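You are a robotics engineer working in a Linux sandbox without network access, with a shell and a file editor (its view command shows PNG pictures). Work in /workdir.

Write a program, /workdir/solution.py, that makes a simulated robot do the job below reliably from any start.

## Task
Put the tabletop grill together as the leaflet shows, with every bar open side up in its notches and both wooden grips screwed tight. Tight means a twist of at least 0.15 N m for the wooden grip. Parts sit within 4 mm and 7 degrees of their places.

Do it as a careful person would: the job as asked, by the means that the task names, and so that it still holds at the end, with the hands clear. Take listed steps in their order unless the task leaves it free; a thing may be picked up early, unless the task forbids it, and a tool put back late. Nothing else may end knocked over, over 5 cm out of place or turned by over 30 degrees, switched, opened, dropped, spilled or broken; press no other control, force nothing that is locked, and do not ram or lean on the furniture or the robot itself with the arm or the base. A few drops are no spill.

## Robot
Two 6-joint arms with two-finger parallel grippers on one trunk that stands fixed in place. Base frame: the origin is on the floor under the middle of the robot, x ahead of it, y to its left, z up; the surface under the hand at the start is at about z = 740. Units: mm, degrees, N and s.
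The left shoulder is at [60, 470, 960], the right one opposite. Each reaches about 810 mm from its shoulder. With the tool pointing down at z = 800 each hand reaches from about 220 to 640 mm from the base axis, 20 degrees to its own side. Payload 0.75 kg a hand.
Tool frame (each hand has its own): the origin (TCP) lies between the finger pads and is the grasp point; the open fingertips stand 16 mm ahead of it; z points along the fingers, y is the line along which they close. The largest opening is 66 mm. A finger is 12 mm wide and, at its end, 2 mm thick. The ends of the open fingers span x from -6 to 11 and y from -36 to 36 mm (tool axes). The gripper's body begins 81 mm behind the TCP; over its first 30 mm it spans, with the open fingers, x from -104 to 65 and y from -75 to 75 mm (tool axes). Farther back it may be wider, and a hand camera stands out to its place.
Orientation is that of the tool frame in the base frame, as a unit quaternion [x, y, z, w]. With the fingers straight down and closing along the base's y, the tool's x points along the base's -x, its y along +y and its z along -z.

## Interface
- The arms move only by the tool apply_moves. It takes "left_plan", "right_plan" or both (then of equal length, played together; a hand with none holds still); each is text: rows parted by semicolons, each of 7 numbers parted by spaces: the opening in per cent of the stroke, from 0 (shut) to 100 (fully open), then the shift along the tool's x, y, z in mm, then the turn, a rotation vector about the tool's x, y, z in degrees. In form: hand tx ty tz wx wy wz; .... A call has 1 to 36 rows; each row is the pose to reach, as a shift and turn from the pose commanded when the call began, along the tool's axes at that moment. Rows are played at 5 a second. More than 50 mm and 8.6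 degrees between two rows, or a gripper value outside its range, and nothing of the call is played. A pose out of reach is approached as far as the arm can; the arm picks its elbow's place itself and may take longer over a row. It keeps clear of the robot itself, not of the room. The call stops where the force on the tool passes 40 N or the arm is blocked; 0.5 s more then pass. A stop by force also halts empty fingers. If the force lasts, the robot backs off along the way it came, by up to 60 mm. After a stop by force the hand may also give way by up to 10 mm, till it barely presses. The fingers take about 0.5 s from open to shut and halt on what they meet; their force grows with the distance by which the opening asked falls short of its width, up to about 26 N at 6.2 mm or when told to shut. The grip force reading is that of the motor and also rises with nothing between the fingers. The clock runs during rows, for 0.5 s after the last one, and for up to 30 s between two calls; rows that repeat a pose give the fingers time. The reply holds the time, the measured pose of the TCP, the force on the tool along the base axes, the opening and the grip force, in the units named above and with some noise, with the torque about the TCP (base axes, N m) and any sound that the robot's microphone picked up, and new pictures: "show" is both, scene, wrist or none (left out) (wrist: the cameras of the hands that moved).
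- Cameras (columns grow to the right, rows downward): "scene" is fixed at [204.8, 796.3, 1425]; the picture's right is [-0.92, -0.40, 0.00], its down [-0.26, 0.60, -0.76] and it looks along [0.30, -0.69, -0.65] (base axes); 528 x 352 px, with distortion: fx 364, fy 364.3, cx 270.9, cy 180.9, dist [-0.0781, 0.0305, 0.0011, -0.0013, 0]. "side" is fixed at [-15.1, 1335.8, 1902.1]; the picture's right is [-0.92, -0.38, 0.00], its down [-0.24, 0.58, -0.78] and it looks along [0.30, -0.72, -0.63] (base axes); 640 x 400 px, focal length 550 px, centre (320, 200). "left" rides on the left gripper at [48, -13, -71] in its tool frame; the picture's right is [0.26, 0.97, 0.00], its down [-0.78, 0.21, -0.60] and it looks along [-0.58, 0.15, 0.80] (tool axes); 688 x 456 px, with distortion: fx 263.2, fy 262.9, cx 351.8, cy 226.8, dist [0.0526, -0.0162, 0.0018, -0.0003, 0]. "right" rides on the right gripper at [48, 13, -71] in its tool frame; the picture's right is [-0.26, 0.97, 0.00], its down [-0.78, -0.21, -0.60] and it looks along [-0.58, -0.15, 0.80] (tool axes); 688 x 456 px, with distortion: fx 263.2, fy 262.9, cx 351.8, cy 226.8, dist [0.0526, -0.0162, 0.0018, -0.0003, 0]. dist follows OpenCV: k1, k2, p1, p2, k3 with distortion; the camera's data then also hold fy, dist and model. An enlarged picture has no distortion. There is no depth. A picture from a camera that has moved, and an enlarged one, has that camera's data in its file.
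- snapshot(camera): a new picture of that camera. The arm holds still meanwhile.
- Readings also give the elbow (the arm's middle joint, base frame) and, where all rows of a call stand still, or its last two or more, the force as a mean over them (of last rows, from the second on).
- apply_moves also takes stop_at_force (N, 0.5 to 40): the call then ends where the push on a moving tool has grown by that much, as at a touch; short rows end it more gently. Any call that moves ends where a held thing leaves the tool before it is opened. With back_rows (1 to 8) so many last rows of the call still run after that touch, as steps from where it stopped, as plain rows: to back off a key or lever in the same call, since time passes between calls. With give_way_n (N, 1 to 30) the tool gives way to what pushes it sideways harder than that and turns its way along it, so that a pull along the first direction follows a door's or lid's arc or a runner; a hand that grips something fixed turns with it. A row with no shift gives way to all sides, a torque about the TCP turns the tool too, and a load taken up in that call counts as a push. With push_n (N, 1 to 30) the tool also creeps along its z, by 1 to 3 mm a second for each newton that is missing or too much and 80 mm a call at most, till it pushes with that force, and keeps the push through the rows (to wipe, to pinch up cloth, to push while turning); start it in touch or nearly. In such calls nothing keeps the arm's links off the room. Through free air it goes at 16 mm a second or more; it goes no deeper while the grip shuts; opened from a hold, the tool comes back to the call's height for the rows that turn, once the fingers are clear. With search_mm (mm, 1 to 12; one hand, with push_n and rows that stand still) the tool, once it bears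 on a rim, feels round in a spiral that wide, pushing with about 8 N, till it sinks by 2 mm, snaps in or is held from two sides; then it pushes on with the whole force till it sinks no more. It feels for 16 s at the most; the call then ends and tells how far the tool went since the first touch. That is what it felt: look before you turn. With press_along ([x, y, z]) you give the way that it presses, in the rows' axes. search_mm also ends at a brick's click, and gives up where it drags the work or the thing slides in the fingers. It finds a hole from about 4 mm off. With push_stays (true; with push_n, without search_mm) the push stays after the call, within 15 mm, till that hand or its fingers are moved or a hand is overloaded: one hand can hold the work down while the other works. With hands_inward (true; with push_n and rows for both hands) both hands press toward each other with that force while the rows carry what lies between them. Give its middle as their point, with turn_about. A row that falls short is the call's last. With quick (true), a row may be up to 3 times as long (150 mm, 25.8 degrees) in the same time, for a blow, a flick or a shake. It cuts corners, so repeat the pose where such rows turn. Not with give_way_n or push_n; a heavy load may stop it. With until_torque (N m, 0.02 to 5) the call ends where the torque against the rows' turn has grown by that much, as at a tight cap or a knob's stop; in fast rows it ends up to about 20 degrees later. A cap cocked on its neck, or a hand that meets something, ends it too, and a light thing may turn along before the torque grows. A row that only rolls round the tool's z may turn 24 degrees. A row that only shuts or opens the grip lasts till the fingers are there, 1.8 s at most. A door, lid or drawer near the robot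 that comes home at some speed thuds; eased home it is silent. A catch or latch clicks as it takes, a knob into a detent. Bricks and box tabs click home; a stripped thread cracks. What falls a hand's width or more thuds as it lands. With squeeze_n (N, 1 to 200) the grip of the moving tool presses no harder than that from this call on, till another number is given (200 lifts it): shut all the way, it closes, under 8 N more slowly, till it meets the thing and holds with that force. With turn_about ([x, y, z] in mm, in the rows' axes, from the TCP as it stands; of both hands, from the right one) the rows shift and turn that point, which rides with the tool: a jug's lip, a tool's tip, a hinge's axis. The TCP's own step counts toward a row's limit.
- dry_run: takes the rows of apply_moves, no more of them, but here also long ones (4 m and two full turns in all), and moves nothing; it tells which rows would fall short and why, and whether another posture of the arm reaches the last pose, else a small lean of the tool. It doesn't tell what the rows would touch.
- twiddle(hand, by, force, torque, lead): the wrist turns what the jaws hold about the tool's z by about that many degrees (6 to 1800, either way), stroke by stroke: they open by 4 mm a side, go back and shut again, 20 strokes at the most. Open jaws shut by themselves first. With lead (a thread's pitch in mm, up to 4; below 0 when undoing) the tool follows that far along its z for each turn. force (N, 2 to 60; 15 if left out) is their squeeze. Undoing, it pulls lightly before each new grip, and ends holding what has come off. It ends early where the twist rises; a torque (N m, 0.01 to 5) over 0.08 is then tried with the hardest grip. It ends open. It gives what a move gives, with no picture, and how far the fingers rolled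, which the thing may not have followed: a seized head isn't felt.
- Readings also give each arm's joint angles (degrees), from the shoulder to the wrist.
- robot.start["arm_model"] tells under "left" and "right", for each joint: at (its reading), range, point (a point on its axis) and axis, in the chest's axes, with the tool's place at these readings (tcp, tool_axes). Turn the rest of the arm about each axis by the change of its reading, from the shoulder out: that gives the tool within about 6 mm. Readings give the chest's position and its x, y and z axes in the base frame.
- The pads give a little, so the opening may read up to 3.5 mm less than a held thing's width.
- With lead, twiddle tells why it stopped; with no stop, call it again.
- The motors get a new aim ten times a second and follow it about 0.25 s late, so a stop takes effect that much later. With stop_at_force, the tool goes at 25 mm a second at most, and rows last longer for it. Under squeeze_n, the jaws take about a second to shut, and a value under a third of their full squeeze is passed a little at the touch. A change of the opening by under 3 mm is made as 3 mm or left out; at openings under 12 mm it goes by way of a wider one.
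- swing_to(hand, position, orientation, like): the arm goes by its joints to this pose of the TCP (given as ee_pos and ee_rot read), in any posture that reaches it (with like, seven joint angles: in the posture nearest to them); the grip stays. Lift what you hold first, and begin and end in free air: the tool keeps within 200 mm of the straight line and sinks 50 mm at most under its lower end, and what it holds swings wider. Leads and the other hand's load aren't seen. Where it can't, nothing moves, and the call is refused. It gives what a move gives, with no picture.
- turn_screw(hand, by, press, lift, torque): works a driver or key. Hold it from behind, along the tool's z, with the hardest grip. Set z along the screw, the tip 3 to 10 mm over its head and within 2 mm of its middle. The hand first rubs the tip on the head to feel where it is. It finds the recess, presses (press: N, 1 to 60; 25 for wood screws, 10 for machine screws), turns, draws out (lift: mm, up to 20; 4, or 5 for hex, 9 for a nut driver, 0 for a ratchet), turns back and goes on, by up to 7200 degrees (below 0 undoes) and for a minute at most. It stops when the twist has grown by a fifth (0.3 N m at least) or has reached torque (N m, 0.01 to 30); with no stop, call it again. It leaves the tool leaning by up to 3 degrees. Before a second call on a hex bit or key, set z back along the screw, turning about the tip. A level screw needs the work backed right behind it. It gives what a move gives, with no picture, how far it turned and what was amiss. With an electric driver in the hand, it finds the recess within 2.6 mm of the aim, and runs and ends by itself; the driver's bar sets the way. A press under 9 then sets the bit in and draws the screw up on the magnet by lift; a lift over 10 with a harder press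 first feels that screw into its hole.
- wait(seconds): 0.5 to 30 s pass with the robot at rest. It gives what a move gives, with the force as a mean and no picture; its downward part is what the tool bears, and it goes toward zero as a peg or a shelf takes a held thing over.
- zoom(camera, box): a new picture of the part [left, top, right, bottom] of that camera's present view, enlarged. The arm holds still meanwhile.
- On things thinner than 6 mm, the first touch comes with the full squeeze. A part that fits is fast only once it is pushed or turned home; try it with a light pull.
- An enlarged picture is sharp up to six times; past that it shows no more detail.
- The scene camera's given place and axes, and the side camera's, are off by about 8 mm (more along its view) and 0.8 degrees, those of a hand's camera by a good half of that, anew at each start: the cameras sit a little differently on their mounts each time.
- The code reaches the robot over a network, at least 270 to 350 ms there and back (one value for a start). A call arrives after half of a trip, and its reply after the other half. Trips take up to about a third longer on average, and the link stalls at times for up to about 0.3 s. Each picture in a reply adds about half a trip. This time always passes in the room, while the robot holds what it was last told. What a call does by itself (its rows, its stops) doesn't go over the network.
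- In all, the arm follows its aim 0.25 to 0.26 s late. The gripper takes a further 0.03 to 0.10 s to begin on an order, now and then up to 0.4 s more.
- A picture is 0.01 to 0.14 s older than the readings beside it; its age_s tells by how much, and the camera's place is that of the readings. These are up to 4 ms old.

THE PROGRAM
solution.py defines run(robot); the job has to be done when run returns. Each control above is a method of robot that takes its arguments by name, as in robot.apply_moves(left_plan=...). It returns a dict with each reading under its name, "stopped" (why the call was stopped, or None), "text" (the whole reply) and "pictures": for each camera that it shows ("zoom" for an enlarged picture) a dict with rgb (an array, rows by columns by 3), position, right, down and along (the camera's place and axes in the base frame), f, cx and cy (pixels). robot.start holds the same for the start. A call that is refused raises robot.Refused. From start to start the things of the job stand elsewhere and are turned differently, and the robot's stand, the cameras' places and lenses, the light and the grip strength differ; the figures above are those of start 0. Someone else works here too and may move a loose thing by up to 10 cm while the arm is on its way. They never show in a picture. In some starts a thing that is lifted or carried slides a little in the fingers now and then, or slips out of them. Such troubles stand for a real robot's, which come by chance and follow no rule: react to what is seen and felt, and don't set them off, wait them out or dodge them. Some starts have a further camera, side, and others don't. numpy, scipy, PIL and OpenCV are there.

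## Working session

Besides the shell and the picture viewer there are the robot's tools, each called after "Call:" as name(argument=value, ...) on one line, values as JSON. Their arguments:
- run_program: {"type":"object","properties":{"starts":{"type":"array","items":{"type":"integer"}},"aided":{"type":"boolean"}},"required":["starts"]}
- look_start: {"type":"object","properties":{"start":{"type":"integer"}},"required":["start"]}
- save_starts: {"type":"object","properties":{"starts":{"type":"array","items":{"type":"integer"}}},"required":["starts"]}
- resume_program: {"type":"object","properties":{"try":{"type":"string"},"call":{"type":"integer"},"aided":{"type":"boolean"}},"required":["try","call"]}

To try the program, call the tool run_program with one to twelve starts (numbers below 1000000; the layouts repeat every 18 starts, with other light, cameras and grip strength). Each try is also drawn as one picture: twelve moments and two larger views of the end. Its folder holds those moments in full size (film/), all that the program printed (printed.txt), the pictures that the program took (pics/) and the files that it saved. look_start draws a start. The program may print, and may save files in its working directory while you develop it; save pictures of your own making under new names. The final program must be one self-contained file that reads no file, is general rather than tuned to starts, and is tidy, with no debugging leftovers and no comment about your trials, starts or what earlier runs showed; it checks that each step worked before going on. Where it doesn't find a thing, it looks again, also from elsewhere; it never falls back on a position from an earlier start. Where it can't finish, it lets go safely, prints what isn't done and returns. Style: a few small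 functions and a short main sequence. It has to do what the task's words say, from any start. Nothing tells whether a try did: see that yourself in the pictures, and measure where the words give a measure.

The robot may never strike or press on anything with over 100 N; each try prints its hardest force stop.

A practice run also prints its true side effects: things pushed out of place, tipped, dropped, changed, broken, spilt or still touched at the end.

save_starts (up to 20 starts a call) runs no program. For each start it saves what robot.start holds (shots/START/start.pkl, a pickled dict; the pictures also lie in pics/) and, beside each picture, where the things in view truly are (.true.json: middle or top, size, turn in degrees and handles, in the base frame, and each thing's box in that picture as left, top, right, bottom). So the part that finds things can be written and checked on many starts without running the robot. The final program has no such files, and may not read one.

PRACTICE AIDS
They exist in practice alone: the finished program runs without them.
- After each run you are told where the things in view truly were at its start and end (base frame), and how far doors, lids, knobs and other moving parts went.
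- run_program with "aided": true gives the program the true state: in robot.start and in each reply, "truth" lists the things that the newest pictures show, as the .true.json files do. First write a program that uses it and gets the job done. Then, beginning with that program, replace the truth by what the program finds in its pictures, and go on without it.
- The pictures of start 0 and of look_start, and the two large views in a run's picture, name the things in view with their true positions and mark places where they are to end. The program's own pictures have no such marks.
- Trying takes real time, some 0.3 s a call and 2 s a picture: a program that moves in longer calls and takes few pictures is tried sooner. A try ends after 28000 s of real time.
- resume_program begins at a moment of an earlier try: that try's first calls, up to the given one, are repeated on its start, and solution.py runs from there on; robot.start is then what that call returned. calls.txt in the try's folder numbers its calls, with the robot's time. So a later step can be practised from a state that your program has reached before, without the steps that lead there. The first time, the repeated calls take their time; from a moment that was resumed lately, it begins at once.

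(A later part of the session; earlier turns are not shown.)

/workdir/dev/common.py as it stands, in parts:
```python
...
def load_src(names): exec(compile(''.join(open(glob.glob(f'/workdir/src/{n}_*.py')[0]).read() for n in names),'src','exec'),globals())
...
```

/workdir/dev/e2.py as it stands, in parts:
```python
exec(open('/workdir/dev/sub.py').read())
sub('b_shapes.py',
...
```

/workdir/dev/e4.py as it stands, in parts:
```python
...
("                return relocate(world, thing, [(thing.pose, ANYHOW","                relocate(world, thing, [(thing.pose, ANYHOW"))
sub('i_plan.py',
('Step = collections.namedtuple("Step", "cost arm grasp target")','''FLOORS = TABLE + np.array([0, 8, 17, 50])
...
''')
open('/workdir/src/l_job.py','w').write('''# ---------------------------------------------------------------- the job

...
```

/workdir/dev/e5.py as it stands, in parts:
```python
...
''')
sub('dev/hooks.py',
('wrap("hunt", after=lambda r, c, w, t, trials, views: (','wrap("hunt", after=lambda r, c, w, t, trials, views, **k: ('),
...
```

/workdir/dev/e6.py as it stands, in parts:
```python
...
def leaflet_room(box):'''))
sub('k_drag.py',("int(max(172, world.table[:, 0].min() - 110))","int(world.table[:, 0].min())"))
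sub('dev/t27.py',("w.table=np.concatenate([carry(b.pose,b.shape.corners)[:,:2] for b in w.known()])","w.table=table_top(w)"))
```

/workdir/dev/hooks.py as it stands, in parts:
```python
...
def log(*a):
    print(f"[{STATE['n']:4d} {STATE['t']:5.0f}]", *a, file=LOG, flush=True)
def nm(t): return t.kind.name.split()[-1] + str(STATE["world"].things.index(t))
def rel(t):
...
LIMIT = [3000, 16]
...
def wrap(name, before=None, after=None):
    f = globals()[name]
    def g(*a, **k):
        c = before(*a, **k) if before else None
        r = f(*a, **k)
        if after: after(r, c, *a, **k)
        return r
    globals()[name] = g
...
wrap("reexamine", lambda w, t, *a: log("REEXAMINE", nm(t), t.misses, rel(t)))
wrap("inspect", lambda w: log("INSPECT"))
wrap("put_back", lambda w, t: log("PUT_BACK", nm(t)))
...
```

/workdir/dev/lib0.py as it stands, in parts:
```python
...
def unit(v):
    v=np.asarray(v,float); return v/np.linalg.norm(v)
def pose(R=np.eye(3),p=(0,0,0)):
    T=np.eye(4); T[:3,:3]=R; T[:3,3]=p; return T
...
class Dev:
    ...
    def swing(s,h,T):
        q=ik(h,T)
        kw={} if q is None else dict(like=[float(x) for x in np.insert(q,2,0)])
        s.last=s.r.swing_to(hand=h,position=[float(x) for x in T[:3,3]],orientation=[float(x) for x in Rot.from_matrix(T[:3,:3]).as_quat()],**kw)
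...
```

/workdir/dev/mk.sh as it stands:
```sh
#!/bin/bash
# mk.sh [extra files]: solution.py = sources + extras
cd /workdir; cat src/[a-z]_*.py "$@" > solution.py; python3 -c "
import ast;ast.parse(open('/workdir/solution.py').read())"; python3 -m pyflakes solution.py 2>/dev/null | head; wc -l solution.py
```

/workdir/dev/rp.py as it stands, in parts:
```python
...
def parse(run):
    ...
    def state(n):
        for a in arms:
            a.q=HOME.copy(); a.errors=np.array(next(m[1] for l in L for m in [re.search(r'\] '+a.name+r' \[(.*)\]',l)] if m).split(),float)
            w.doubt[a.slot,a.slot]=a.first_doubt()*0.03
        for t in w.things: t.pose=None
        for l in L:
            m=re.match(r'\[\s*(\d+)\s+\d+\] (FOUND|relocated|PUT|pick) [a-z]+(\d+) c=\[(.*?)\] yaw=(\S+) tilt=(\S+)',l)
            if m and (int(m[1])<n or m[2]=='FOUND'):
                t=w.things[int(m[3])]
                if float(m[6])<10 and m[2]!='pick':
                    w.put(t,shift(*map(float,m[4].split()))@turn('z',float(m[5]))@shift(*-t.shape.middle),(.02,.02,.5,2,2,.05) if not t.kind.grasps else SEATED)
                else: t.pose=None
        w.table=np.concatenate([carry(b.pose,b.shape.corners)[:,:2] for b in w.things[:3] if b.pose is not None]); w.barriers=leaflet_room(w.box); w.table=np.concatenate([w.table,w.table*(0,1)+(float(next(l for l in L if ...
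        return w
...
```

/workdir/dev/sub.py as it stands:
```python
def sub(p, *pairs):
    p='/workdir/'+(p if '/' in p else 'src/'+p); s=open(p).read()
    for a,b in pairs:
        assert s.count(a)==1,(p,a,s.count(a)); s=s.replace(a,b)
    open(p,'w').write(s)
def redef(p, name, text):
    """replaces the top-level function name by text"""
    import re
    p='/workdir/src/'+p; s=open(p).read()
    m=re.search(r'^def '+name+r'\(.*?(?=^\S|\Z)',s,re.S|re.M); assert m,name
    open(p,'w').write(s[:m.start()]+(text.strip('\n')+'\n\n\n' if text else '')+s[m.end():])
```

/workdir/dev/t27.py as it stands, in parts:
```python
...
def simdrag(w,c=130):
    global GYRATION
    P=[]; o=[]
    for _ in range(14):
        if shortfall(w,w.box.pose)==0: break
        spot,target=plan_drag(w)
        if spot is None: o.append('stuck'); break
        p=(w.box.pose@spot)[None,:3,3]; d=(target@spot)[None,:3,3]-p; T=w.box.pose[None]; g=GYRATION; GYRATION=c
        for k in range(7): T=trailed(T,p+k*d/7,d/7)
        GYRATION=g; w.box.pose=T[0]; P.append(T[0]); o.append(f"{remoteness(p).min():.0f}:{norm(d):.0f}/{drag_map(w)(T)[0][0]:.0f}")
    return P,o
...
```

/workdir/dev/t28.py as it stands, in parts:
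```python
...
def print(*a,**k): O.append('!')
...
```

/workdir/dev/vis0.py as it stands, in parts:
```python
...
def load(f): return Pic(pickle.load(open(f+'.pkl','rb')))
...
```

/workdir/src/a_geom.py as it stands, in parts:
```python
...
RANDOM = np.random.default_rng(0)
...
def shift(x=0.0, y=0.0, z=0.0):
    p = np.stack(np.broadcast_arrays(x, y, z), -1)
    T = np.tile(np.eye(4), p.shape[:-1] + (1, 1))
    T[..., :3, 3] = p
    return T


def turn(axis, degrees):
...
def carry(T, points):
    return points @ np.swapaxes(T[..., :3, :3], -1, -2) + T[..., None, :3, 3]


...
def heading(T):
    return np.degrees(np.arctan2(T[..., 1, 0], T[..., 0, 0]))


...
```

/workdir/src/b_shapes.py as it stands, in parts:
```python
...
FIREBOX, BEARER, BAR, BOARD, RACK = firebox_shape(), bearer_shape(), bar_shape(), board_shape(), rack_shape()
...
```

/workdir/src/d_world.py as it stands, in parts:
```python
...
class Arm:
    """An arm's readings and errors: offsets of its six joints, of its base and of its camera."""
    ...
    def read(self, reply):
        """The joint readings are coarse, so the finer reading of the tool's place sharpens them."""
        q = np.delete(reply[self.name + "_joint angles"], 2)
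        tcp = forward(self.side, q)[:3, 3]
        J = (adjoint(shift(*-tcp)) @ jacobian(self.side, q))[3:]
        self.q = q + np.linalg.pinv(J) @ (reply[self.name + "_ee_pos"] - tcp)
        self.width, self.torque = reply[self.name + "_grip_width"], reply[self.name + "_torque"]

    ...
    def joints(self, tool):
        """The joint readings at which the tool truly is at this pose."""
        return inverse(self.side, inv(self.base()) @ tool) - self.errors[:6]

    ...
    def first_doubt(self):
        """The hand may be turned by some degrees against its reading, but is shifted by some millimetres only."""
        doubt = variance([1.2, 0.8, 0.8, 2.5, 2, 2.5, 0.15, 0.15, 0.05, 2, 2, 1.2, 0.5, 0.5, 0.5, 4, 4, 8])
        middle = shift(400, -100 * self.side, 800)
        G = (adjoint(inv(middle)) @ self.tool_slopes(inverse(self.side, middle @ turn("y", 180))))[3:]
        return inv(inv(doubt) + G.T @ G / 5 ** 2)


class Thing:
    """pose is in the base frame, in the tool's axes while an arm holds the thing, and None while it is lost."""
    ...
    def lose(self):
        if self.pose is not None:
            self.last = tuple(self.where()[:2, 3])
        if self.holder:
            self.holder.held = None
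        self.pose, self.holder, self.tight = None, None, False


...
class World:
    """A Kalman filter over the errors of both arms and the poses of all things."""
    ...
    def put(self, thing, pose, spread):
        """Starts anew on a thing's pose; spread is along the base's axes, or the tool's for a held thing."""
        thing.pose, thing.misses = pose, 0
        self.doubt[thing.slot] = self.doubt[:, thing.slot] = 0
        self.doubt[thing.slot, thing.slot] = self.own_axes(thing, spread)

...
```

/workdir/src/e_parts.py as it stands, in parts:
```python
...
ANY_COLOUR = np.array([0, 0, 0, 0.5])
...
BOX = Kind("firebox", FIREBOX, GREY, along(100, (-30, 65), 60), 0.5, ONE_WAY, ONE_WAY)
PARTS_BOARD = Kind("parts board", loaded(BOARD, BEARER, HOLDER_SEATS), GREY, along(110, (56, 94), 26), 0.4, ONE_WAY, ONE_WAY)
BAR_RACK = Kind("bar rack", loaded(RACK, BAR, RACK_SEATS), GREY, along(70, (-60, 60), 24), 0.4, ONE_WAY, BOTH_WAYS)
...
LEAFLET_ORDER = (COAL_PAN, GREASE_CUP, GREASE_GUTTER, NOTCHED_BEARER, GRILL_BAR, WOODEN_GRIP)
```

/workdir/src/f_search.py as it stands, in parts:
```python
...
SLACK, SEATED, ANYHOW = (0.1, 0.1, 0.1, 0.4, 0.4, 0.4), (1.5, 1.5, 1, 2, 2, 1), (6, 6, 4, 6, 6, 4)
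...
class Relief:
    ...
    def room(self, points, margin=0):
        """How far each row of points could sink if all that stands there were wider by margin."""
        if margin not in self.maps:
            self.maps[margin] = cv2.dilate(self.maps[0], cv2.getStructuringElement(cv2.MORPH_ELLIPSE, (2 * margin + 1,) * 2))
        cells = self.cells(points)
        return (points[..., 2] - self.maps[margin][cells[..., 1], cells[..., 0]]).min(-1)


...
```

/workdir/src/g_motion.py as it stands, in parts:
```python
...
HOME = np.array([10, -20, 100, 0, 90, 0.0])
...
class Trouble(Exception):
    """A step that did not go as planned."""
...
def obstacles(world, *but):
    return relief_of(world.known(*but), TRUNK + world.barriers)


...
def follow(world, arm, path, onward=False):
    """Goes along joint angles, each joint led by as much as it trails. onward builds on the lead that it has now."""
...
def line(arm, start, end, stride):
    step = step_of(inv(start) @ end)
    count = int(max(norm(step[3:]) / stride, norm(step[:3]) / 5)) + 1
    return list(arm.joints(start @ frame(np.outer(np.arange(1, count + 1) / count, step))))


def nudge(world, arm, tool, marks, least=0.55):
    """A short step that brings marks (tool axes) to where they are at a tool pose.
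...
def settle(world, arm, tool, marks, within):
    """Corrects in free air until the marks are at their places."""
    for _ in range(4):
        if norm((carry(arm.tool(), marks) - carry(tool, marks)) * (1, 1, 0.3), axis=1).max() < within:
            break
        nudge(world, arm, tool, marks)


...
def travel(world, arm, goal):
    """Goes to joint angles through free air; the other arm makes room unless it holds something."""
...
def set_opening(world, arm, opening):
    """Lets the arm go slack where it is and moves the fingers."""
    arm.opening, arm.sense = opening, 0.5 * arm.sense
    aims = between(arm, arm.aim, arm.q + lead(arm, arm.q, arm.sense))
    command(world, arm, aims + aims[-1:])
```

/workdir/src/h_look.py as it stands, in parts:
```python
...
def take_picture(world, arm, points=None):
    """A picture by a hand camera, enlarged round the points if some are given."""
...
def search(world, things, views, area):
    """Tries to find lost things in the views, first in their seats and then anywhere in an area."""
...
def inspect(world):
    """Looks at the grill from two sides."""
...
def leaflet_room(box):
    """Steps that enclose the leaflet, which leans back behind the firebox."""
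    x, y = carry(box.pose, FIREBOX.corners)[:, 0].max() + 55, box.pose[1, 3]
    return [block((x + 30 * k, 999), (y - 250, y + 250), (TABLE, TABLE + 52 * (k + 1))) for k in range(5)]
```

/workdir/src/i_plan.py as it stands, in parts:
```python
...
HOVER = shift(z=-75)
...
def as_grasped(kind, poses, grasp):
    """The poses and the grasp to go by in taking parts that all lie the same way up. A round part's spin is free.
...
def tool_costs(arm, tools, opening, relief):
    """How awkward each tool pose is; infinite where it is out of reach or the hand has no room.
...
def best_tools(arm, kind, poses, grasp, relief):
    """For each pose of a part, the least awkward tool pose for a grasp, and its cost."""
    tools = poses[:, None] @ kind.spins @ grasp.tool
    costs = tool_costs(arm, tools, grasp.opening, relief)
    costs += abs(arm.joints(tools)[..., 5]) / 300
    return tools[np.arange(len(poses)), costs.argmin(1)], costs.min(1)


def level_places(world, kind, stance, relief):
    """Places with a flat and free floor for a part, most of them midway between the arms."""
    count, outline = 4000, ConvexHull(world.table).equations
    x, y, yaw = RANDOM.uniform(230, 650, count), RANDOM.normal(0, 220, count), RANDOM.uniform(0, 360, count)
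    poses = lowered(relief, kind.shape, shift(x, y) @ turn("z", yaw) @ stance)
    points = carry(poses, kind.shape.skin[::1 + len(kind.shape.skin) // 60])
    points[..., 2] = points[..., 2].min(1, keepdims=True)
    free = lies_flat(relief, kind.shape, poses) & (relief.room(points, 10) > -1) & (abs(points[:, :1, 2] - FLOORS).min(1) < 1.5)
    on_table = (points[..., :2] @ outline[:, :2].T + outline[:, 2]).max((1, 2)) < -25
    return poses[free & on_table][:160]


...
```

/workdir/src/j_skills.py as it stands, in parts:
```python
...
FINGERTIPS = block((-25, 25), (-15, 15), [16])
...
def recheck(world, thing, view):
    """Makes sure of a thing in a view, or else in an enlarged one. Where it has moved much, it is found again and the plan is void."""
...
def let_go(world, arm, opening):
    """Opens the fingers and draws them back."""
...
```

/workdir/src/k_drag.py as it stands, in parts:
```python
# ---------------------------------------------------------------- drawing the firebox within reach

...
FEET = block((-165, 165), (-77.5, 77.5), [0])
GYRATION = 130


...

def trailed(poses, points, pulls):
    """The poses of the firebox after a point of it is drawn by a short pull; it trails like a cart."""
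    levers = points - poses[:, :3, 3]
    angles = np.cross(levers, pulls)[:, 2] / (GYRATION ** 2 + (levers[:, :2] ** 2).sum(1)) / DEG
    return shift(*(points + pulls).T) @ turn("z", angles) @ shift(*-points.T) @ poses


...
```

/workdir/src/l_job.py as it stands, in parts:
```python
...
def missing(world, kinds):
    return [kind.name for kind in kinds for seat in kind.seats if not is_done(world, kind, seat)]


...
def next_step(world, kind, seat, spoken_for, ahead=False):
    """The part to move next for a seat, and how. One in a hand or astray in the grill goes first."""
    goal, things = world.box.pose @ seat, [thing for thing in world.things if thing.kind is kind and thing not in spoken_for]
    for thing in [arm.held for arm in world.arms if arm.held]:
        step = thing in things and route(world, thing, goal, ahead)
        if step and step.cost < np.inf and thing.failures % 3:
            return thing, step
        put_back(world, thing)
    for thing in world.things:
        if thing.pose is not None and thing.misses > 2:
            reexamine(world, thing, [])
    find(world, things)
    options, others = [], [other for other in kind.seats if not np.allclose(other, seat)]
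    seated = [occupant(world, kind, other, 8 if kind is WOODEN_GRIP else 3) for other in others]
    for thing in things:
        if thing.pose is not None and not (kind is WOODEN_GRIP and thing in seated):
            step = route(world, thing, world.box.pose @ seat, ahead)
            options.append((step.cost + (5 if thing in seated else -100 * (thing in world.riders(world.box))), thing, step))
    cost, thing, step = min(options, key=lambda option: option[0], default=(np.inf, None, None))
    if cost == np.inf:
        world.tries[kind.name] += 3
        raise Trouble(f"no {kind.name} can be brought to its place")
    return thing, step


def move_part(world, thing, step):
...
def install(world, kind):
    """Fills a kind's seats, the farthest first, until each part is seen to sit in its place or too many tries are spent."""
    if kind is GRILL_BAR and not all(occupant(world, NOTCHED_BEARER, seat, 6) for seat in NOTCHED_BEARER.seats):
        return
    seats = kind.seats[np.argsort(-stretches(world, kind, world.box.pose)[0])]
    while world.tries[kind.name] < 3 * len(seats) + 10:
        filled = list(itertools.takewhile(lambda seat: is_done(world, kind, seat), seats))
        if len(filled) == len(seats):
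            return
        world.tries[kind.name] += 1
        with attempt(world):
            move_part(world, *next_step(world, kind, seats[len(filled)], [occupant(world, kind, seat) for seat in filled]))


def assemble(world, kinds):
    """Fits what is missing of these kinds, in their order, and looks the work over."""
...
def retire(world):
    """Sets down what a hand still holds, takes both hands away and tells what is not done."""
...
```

View /workdir/pics/m.png

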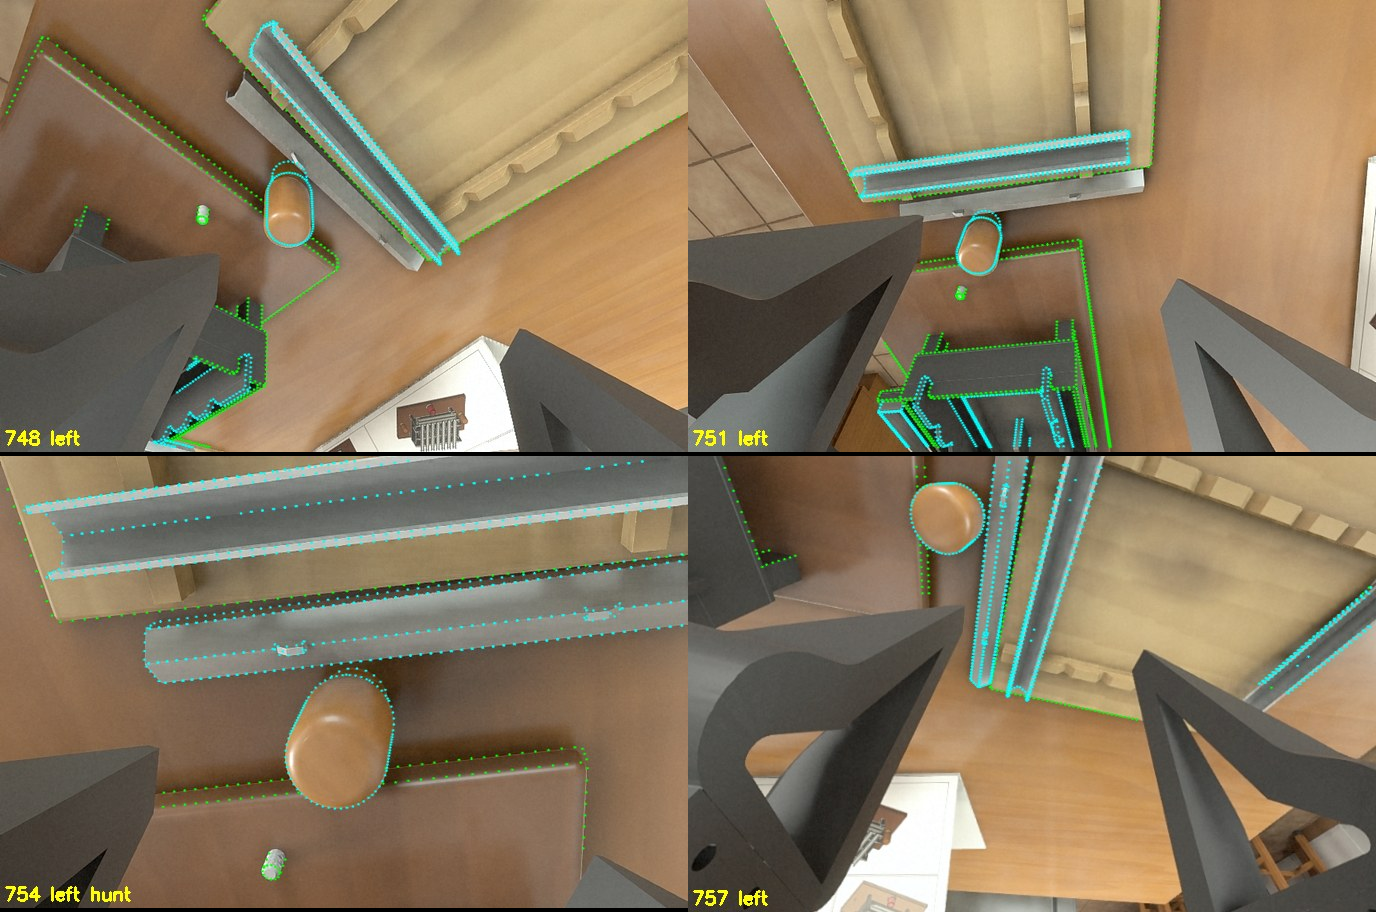

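```bash
cd /workdir && cat > /tmp/p2.py <<'E'
exec(open('/workdir/dev/sub.py').read())
sub('k_drag.py',
 ("GYRATION = 130\n",""),
 ('''def trailed(poses, points, pulls):
    """The poses of the firebox after a point of it is drawn by a short pull; it trails like a cart."""''',
  '''def trailed(poses, points, pulls, gyration=130):
    """The poses of a thing after a point of it is drawn by a short pull; it trails like a cart."""'''),
 ("(GYRATION ** 2","(gyration ** 2"),
 ("# ---------------------------------------------------------------- drawing the firebox within reach","# ---------------------------------------------------------------- sliding things to where the hands can work"))
open('/workdir/src/k_drag.py','a').write('''def plan_shove(world, thing):
    """The arm, a tool pose beside a part, and the push from there that best clears the part for a grasp."""
    kind, shape, count, relief = thing.kind, thing.shape, 2000, obstacles(world, thing)
    skin, poses = carry(thing.pose, shape.skin), np.tile(thing.pose @ shift(*shape.middle), (count, 1, 1))
    spots = RANDOM.choice(skin[skin[:, 2] < skin[:, 2].max() - 5], count)
    ways = turn("z", heading(thing.pose) + RANDOM.integers(48, size=count) * 180 / len(kind.spins))
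    pushes = ways[:, :3, 0] * RANDOM.uniform(15, 70, (count, 1))
    tools = (shift(*spots.T) @ ways @ shift(-10) @ turn("z", 90 * RANDOM.integers(4, size=count))
             @ turn("y", RANDOM.normal(180, 18, count)) @ shift(-4, 0, -16))
    costs = np.array([tool_costs(arm, tools, 0, obstacles(world)) for arm in world.arms]) + norm(pushes, axis=1) / 20
    for k in range(4):
        poses = trailed(poses, spots + k * pushes / 4, pushes / 4, 0.6 * shape.radius)
        points = carry(poses, shape.skin[::1 + len(shape.skin) // 100] - shape.middle)[..., None, :]
        costs += 100 * (relief.room(points) < -2).mean(1)
        costs += [tool_costs(arm, shift(*pushes.T * (k + 1) / 4) @ tools, 0, relief) / 2 for arm in world.arms]
    costs += 60 * (relief.room(points, 15) < -2).mean(1) + 99 * (poses[:, 0, 3] < world.table[:, 0].min() + 30)
    few = np.argsort(costs.min(0))[:40]
    takes = [grasp.cost + best_tools(arm, kind, *as_grasped(kind, poses[few] @ shift(*-shape.middle), grasp), relief)[1]
             for arm in world.arms for grasp in kind.grasps]
    best = few[(costs.min(0)[few] + np.min(takes, 0).clip(0, 40)).argmin()]
    if costs[:, best].min() == np.inf:
        raise Trouble(f"the fingers cannot get at the {kind.name}")
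    return world.arms[costs[:, best].argmin()], tools[best], pushes[best] + 6 * unit(pushes[best])


def shove(world, thing):
    """Pushes a part that is hemmed in with the shut fingertips."""
    arm, tool, push = plan_shove(world, thing)
    travel(world, arm, arm.joints(tool @ HOVER))
    recheck(world, thing, take_picture(world, arm))
    set_opening(world, arm, 0)
    for left in (25, 0):
        follow(world, arm, line(arm, arm.tool(), tool @ shift(z=-left), 10))
        settle(world, arm, tool @ shift(z=-left), FINGERTIPS, 1.5)
    thing.lose()
    for share in np.linspace(0, 1, int(norm(push) / 8) + 2)[1:]:
        nudge(world, arm, shift(*share * push) @ tool, FINGERTIPS, 0.3)
    let_go(world, arm, 0)


''')
sub('l_job.py',('''    cost, thing, step = min(options, key=lambda option: option[0], default=(np.inf, None, None))
    if cost == np.inf:
        world.tries[kind.name] += 3
''','''    cost, thing, step = min(options, key=lambda option: option[0], default=(np.inf, None, None))
    if cost == np.inf:
        world.tries[kind.name] += 2
        hemmed = [thing for _, thing, _ in options if thing not in seated and not ahead]
        if hemmed:
            shove(world, hemmed[world.tries[kind.name] // 3 % len(hemmed)])
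'''))
sub('dev/t27.py',("    global GYRATION\n",""),("; g=GYRATION; GYRATION=c",""),("p+k*d/7,d/7)","p+k*d/7,d/7,c)"),("GYRATION=g; ",""))
sub('dev/hooks.py',('wrap("inspect",','wrap("plan_shove", lambda w, t: log("SHOVE", nm(t), rel(t)), lambda r, c, w, t: log("shove", r[0].name, (r[1] @ shift(4, 0, 16))[:3, 3], r[1][:3, 2], r[2]))\nwrap("inspect",'))
E
python3 /tmp/p2.py; sed -n 36,62p src/l_job.py; grep -n "END\|\] left \[\|\] right \[\|edge" runs/027_start93/log.txt | cut -c1-220; sed -n 818,822p runs/027_start93/calls.txt
```

```text
def next_step(world, kind, seat, spoken_for, ahead=False):
    """The part to move next for a seat, and how. One in a hand or astray in the grill goes first."""
    goal, things = world.box.pose @ seat, [thing for thing in world.things if thing.kind is kind and thing not in spoken_for]
    for thing in [arm.held for arm in world.arms if arm.held]:
        step = thing in things and route(world, thing, goal, ahead)
        if step and step.cost < np.inf and thing.failures % 3:
            return thing, step
        put_back(world, thing)
    for thing in world.things:
        if thing.pose is not None and thing.misses > 2:
            reexamine(world, thing, [])
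    find(world, things)
    options, others = [], [other for other in kind.seats if not np.allclose(other, seat)]
    seated = [occupant(world, kind, other, 8 if kind is WOODEN_GRIP else 3) for other in others]
    for thing in things:
        if thing.pose is not None and not (kind is WOODEN_GRIP and thing in seated):
            step = route(world, thing, world.box.pose @ seat, ahead)
            options.append((step.cost + (5 if thing in seated else -100 * (thing in world.riders(world.box))), thing, step))
    cost, thing, step = min(options, key=lambda option: option[0], default=(np.inf, None, None))
    if cost == np.inf:
        world.tries[kind.name] += 2
        hemmed = [thing for _, thing, _ in options if thing not in seated and not ahead]
        if hemmed:
            shove(world, hemmed[world.tries[kind.name] // 3 % len(hemmed)])
        raise Trouble(f"no {kind.name} can be brought to its place")
    return thing, step
106:[  69   197] left [-1.44  0.5  -0.35  3.45 -0.27  1.52  0.   -0.22  0.   -0.21 -1.65  0.89 -0.41 -0.07  0.17 -5.02  1.3  -2.79]
107:[  69   197] right [-0.33  0.04 -0.15  0.99 -1.94 -2.93  0.03  0.16 -0.   -3.11 -2.5   1.02 -0.1  -0.26  0.19 -2.53 -1.31 -1.27]
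108:[  69   197] edge 343.9390780370383
1164:[ 976  1859] END firebox0 c=[439.8  70.2 787.6] yaw=-93.4 tilt=0.0
1165:[ 976  1859] END board1 c=[ 541.6 -249.8  749.7] yaw=-1.8 tilt=0.0
1166:[ 976  1859] END rack2 c=[517.5 422.8 750.9] yaw=173.6 tilt=0.0
1167:[ 976  1859] END pan3 c=[458.1  70.7 808.5] yaw=-93.5 tilt=0.1 seat0 [ 0.06  0.02 -0.03 -1.54  0.78 -0.38]
1168:[ 976  1859] END cup4 c=[361.5  75.8 776.5] yaw=-168.4 tilt=0.3 seat0 [ 0.09 -0.34  0.02 -0.11 -0.79  0.43]
1169:[ 976  1859] END gutter5 c=[368.7  75.5 827. ] yaw=86.6 tilt=0.1 seat0 [0.08 0.08 0.07 0.96 1.26 0.4 ]
1170:[ 976  1859] END bearer6 c=[507.6  65.5 830.9] yaw=-93.4 tilt=0.3 seat0 [-0.31  0.04  0.01  0.61  0.37  0.34]
1171:[ 976  1859] END bearer7 c=[407.4  72.6 830.9] yaw=86.6 tilt=0.0 seat1 [-0.01  0.02  0.01  0.39 -0.1   0.33]
1172:[ 976  1859] END bar8 c=[515.3 299.3 749.8] yaw=174.8 tilt=179.9
1173:[ 976  1859] END bar9 c=[455.3   8.3 846.3] yaw=-3.2 tilt=0.1 seat5 [ 0.08  0.05  0.19  1.74 -0.88 -0.36]
1174:[ 976  1859] END bar10 c=[459.3  98.6 846.6] yaw=-3.3 tilt=2.6 seat2 [ 2.63 -0.04  0.18  0.35 -0.2  -0.12]
1175:[ 976  1859] END bar11 c=[451.5 -21.3 846.6] yaw=-3.7 tilt=0.5 seat6 [ 0.45  0.2  -0.25 -0.32 -0.56 -0.05]
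1176:[ 976  1859] END bar12 c=[458.   68.2 846.6] yaw=-3.3 tilt=1.3 seat3 [-1.28  0.02  0.18  0.81 -1.04 -0.09]
1177:[ 976  1859] END bar13 c=[455.7  38.5 846.7] yaw=176.8 tilt=1.2 seat4 [-1.22 -0.08  0.19 -0.3   0.56 -0.01]
1178:[ 976  1859] END bar14 c=[461.1 128.3 845.3] yaw=176.7 tilt=0.2 seat1 [-0.16 -0.02  0.14 -0.33  0.72 -1.36]
1179:[ 976  1859] END grip15 c=[449.6 238.2 785.8] yaw=-93.4 tilt=0.3 seat0 [-0.22  0.19  0.04 -0.32 -0.3   1.74]
1180:[ 976  1859] END grip16 c=[429.4 -97.6 784.7] yaw=86.5 tilt=0.5 seat1 [-0.21  0.42 -0.04 -0.32  0.26  0.63]
818 1547.2 s snapshot
819 1548.6 s wait
820 1548.9 s zoom
821 1556.1 s apply_moves
822 1557.4 s wait
```

```bash
cd /workdir && cat > /tmp/p3.py <<'E'
exec(open('/workdir/dev/sub.py').read())
sub('k_drag.py',('''    takes = [grasp.cost + best_tools(arm, kind, *as_grasped(kind, poses[few] @ shift(*-shape.middle), grasp), relief)[1]
             for arm in world.arms for grasp in kind.grasps]
    best = few[(costs.min(0)[few] + np.min(takes, 0).clip(0, 40)).argmin()]
''','''    best = few[(costs.min(0)[few] + grasp_costs(world, thing, poses[few] @ shift(*-shape.middle)).clip(0, 40)).argmin()]
'''))
sub('i_plan.py',('''def level_places(''','''def grasp_costs(world, thing, poses):
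    """The cost of the best grasp on a part at each of these poses."""
    relief = obstacles(world, thing)
    return np.min([grasp.cost + best_tools(arm, thing.kind, *as_grasped(thing.kind, poses, grasp), relief)[1]
                   for arm in world.arms for grasp in thing.kind.grasps], 0)


def level_places('''))
sub('l_job.py',('''        world.tries[kind.name] += 2
        hemmed = [thing for _, thing, _ in options if thing not in seated and not ahead]
        if hemmed:
            shove(world, hemmed[world.tries[kind.name] // 3 % len(hemmed)])
        raise Trouble(f"no {kind.name} can be brought to its place")
''','''        world.tries[kind.name] += 1
        hemmed = [thing for _, thing, _ in options if thing not in seated and grasp_costs(world, thing, thing.pose[None]) == np.inf]
        if hemmed and not ahead:
            shove(world, RANDOM.choice(hemmed))
        raise Trouble(f"no {kind.name} could be taken to its place")
'''))
E
python3 /tmp/p3.py; cat > dev/mkresume.py <<'E'
# mkresume.py RUN call: writes dev/resume.py, which takes up the job with the state that the log had at that call
import re,sys
L=open(f'/workdir/runs/{sys.argv[1]}/log.txt').read().splitlines(); n=int(sys.argv[2]); S={}; tight=set(); last=None
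for l in L:
    m=re.match(r'\[\s*(\d+)\s+\d+\] (FOUND|relocated|PUT|pick|VERIFY|verified True|SCREWED True|DRAGGED)\s*(?:[a-z]+(\d+))?(?: ?c=\[(.*?)\] yaw=(\S+) tilt=(\S+))?',l)
    if not m or int(m[1])>n: continue
    if m[3]: last=int(m[3])
    if m[2]=='SCREWED True': tight.add(last)
    if m[4]: S[last]=([float(v) for v in m[4].split()],float(m[5]),float(m[6]) if m[2]!='pick' else 99)
E={a:[float(v) for v in next(m[1] for l in L for m in [re.search(r'\] '+a+r' \[(.*)\]',l)] if m).split()] for a in('left','right')}
edge=float(next(l for l in L if '] edge ' in l).split()[-1])
open('/workdir/dev/resume.py','w').write(f'''

def _run(robot):
    start = dict(robot.wait(seconds=0.5)); start["pictures"] = {{a: robot.snapshot(camera=a)["pictures"][a] for a in ("left", "right")}}
    arms = [Arm(name, start) for name in ("left", "right")]
    kinds = [BOX, PARTS_BOARD._replace(shape=BOARD, tint=ANY_COLOUR), BAR_RACK._replace(shape=RACK, tint=ANY_COLOUR)] + [kind for kind in LEAFLET_ORDER for _ in kind.seats]
    w = World(robot, arms, [Thing(kind) for kind in kinds]); STATE["world"] = w; STATE["t"] = 0; LIMIT[0] = start["time"] + 1200
    for a in arms:
        a.errors = np.array({E}[a.name]); w.doubt[a.slot, a.slot] = a.first_doubt() * 0.03
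    for i, (c, yaw, tilt) in {S}.items():
        t = w.things[i]; t.last = tuple(c[:2]); t.tight = i in {sorted(tight)}
        if tilt < 10: w.put(t, shift(*c) @ turn("z", yaw) @ shift(*-t.shape.middle), SEATED if t.kind.grasps else (.02, .02, .5, 2, 2, .05))
    c = np.concatenate([carry(b.pose, b.shape.corners)[:, :2] for b in w.things[:3]]); w.table = np.concatenate([c, c * (0, 1) + ({edge}, 0)]); w.barriers = leaflet_room(w.box)
    for a in arms: swing(w, a, HOME)
    inspect(w)
    for stage in range(len(LEAFLET_ORDER)):
        if missing(w, LEAFLET_ORDER[:stage + 1]): assemble(w, LEAFLET_ORDER[:stage + 1])
    retire(w)
''')
E
python3 dev/mkresume.py 027_start93 820 && dev/mk.sh dev/hooks.py dev/resume.py && cat > dev/t64.py <<'E'
exec(open('common.py').read()); load_src('abcdefghijkl'); exec(open('rp.py').read().split("    calls=")[0]+"    pass")
np.set_printoptions(precision=1,suppress=True)
src=open('resume.py').read(); start=pickle.load(open('/workdir/shots/3/start.pkl','rb'))
class R:
    def wait(s,**k): return start
    def snapshot(s,**k): return start
STATE={};LIMIT=[0]
exec(src.split("    for a in arms: swing")[0]+"    return w"); w=_run(R())
for a in w.arms: a.q=HOME.copy()
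t=w.things[8]; t.pose=shift(515.3,299.3,749.8)@turn('z',174.8)@turn('x',180)@shift(*-BAR.middle)
for _ in range(3):
    t0=time.time(); arm,tool,push=plan_shove(w,t); print(arm.name,(tool@shift(4,0,16))[:3,3],tool[:3,2],push,time.time()-t0)
E
cd dev && python3 t64.py
```

```text
2170 solution.py
left [417.7 308.2 754.6] [ 0.1 -0.  -1. ] [22.9 -2.1  0. ] 2.7900888919830322
left [541.3 309.9 753.5] [-0.  0. -1.] [ -2.5 -27.5   0. ] 2.538982391357422
left [418.3 314.9 747.9] [ 0.2 -0.  -1. ] [23.1 -2.1  0. ] 2.598541259765625
```

```bash
cd /workdir; ls; ls src dev | head -150; wc -l src/*; cat dev/mk.sh; ls runs | tail -12
```

```text
dev
log.txt
pics
runs
shots
solution.py
src
start0
summ.py
dev:
ba0.py
cal.pkl
close_run.py
common.py
drop.py
e1.py
e2.py
e3.py
e4.py
e5.py
e6.py
fb0.py
fing.py
fits.pkl
hooks.py
hunt0.pkl
hunt1.pkl
lay.py
lg.sh
lib0.py
mk.sh
mkresume.py
mont.py
p1.py
parts0.py
plot.py
resume.py
rp.py
src_018
src_019
src_020
src_023
src_025
src_026
sub.py
survey_run.py
sv.py
t.py
t1.py
t10.py
t11.py
t12.py
t13.py
t14.py
t15.py
t16.py
t17.py
t18.py
t19.py
t2.py
t20.py
t21.py
t22.py
t23.py
t24.py
t25.py
t26.py
t27.py
t28.py
t29.py
t3.py
t30.py
t31.py
t32.py
t33.py
t34.py
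t35.py
t36.py
t37.py
t38.py
t39.py
t4.py
t40.py
t41.py
t42.py
t43.py
t44.py
t45.py
t46.py
t47.py
t48.py
t49.py
t5.py
t50.py
t51.py
t52.py
t53.py
t54.py
t55.py
t56.py
t57.py
t58.py
t59.py
t6.py
t60.py
t61.py
t62.py
t63.py
t64.py
t6b.py
t7.py
t8.py
vis0.py
x1.py
x2.py
x3.py

src:
a_geom.py
b_shapes.py
c_vision.py
d_world.py
e_parts.py
f_search.py
g_motion.py
h_look.py
i_plan.py
j_skills.py
k_drag.py
l_job.py
z_main.py
   132 src/a_geom.py
   166 src/b_shapes.py
   137 src/c_vision.py
   219 src/d_world.py
    68 src/e_parts.py
   260 src/f_search.py
   183 src/g_motion.py
   232 src/h_look.py
   140 src/i_plan.py
   207 src/j_skills.py
   151 src/k_drag.py
   136 src/l_job.py
    14 src/z_main.py
  2045 total
#!/bin/bash
# mk.sh [extra files]: solution.py = sources + extras
cd /workdir; cat src/[a-z]_*.py "$@" > solution.py; python3 -c "
import ast;ast.parse(open('/workdir/solution.py').read())"; python3 -m pyflakes solution.py 2>/dev/null | head; wc -l solution.py
025_start81
025_start82
025_start85
025_start87
027_start104
027_start105
027_start106
027_start90
027_start93
027_start94
027_start96
027_start99
```

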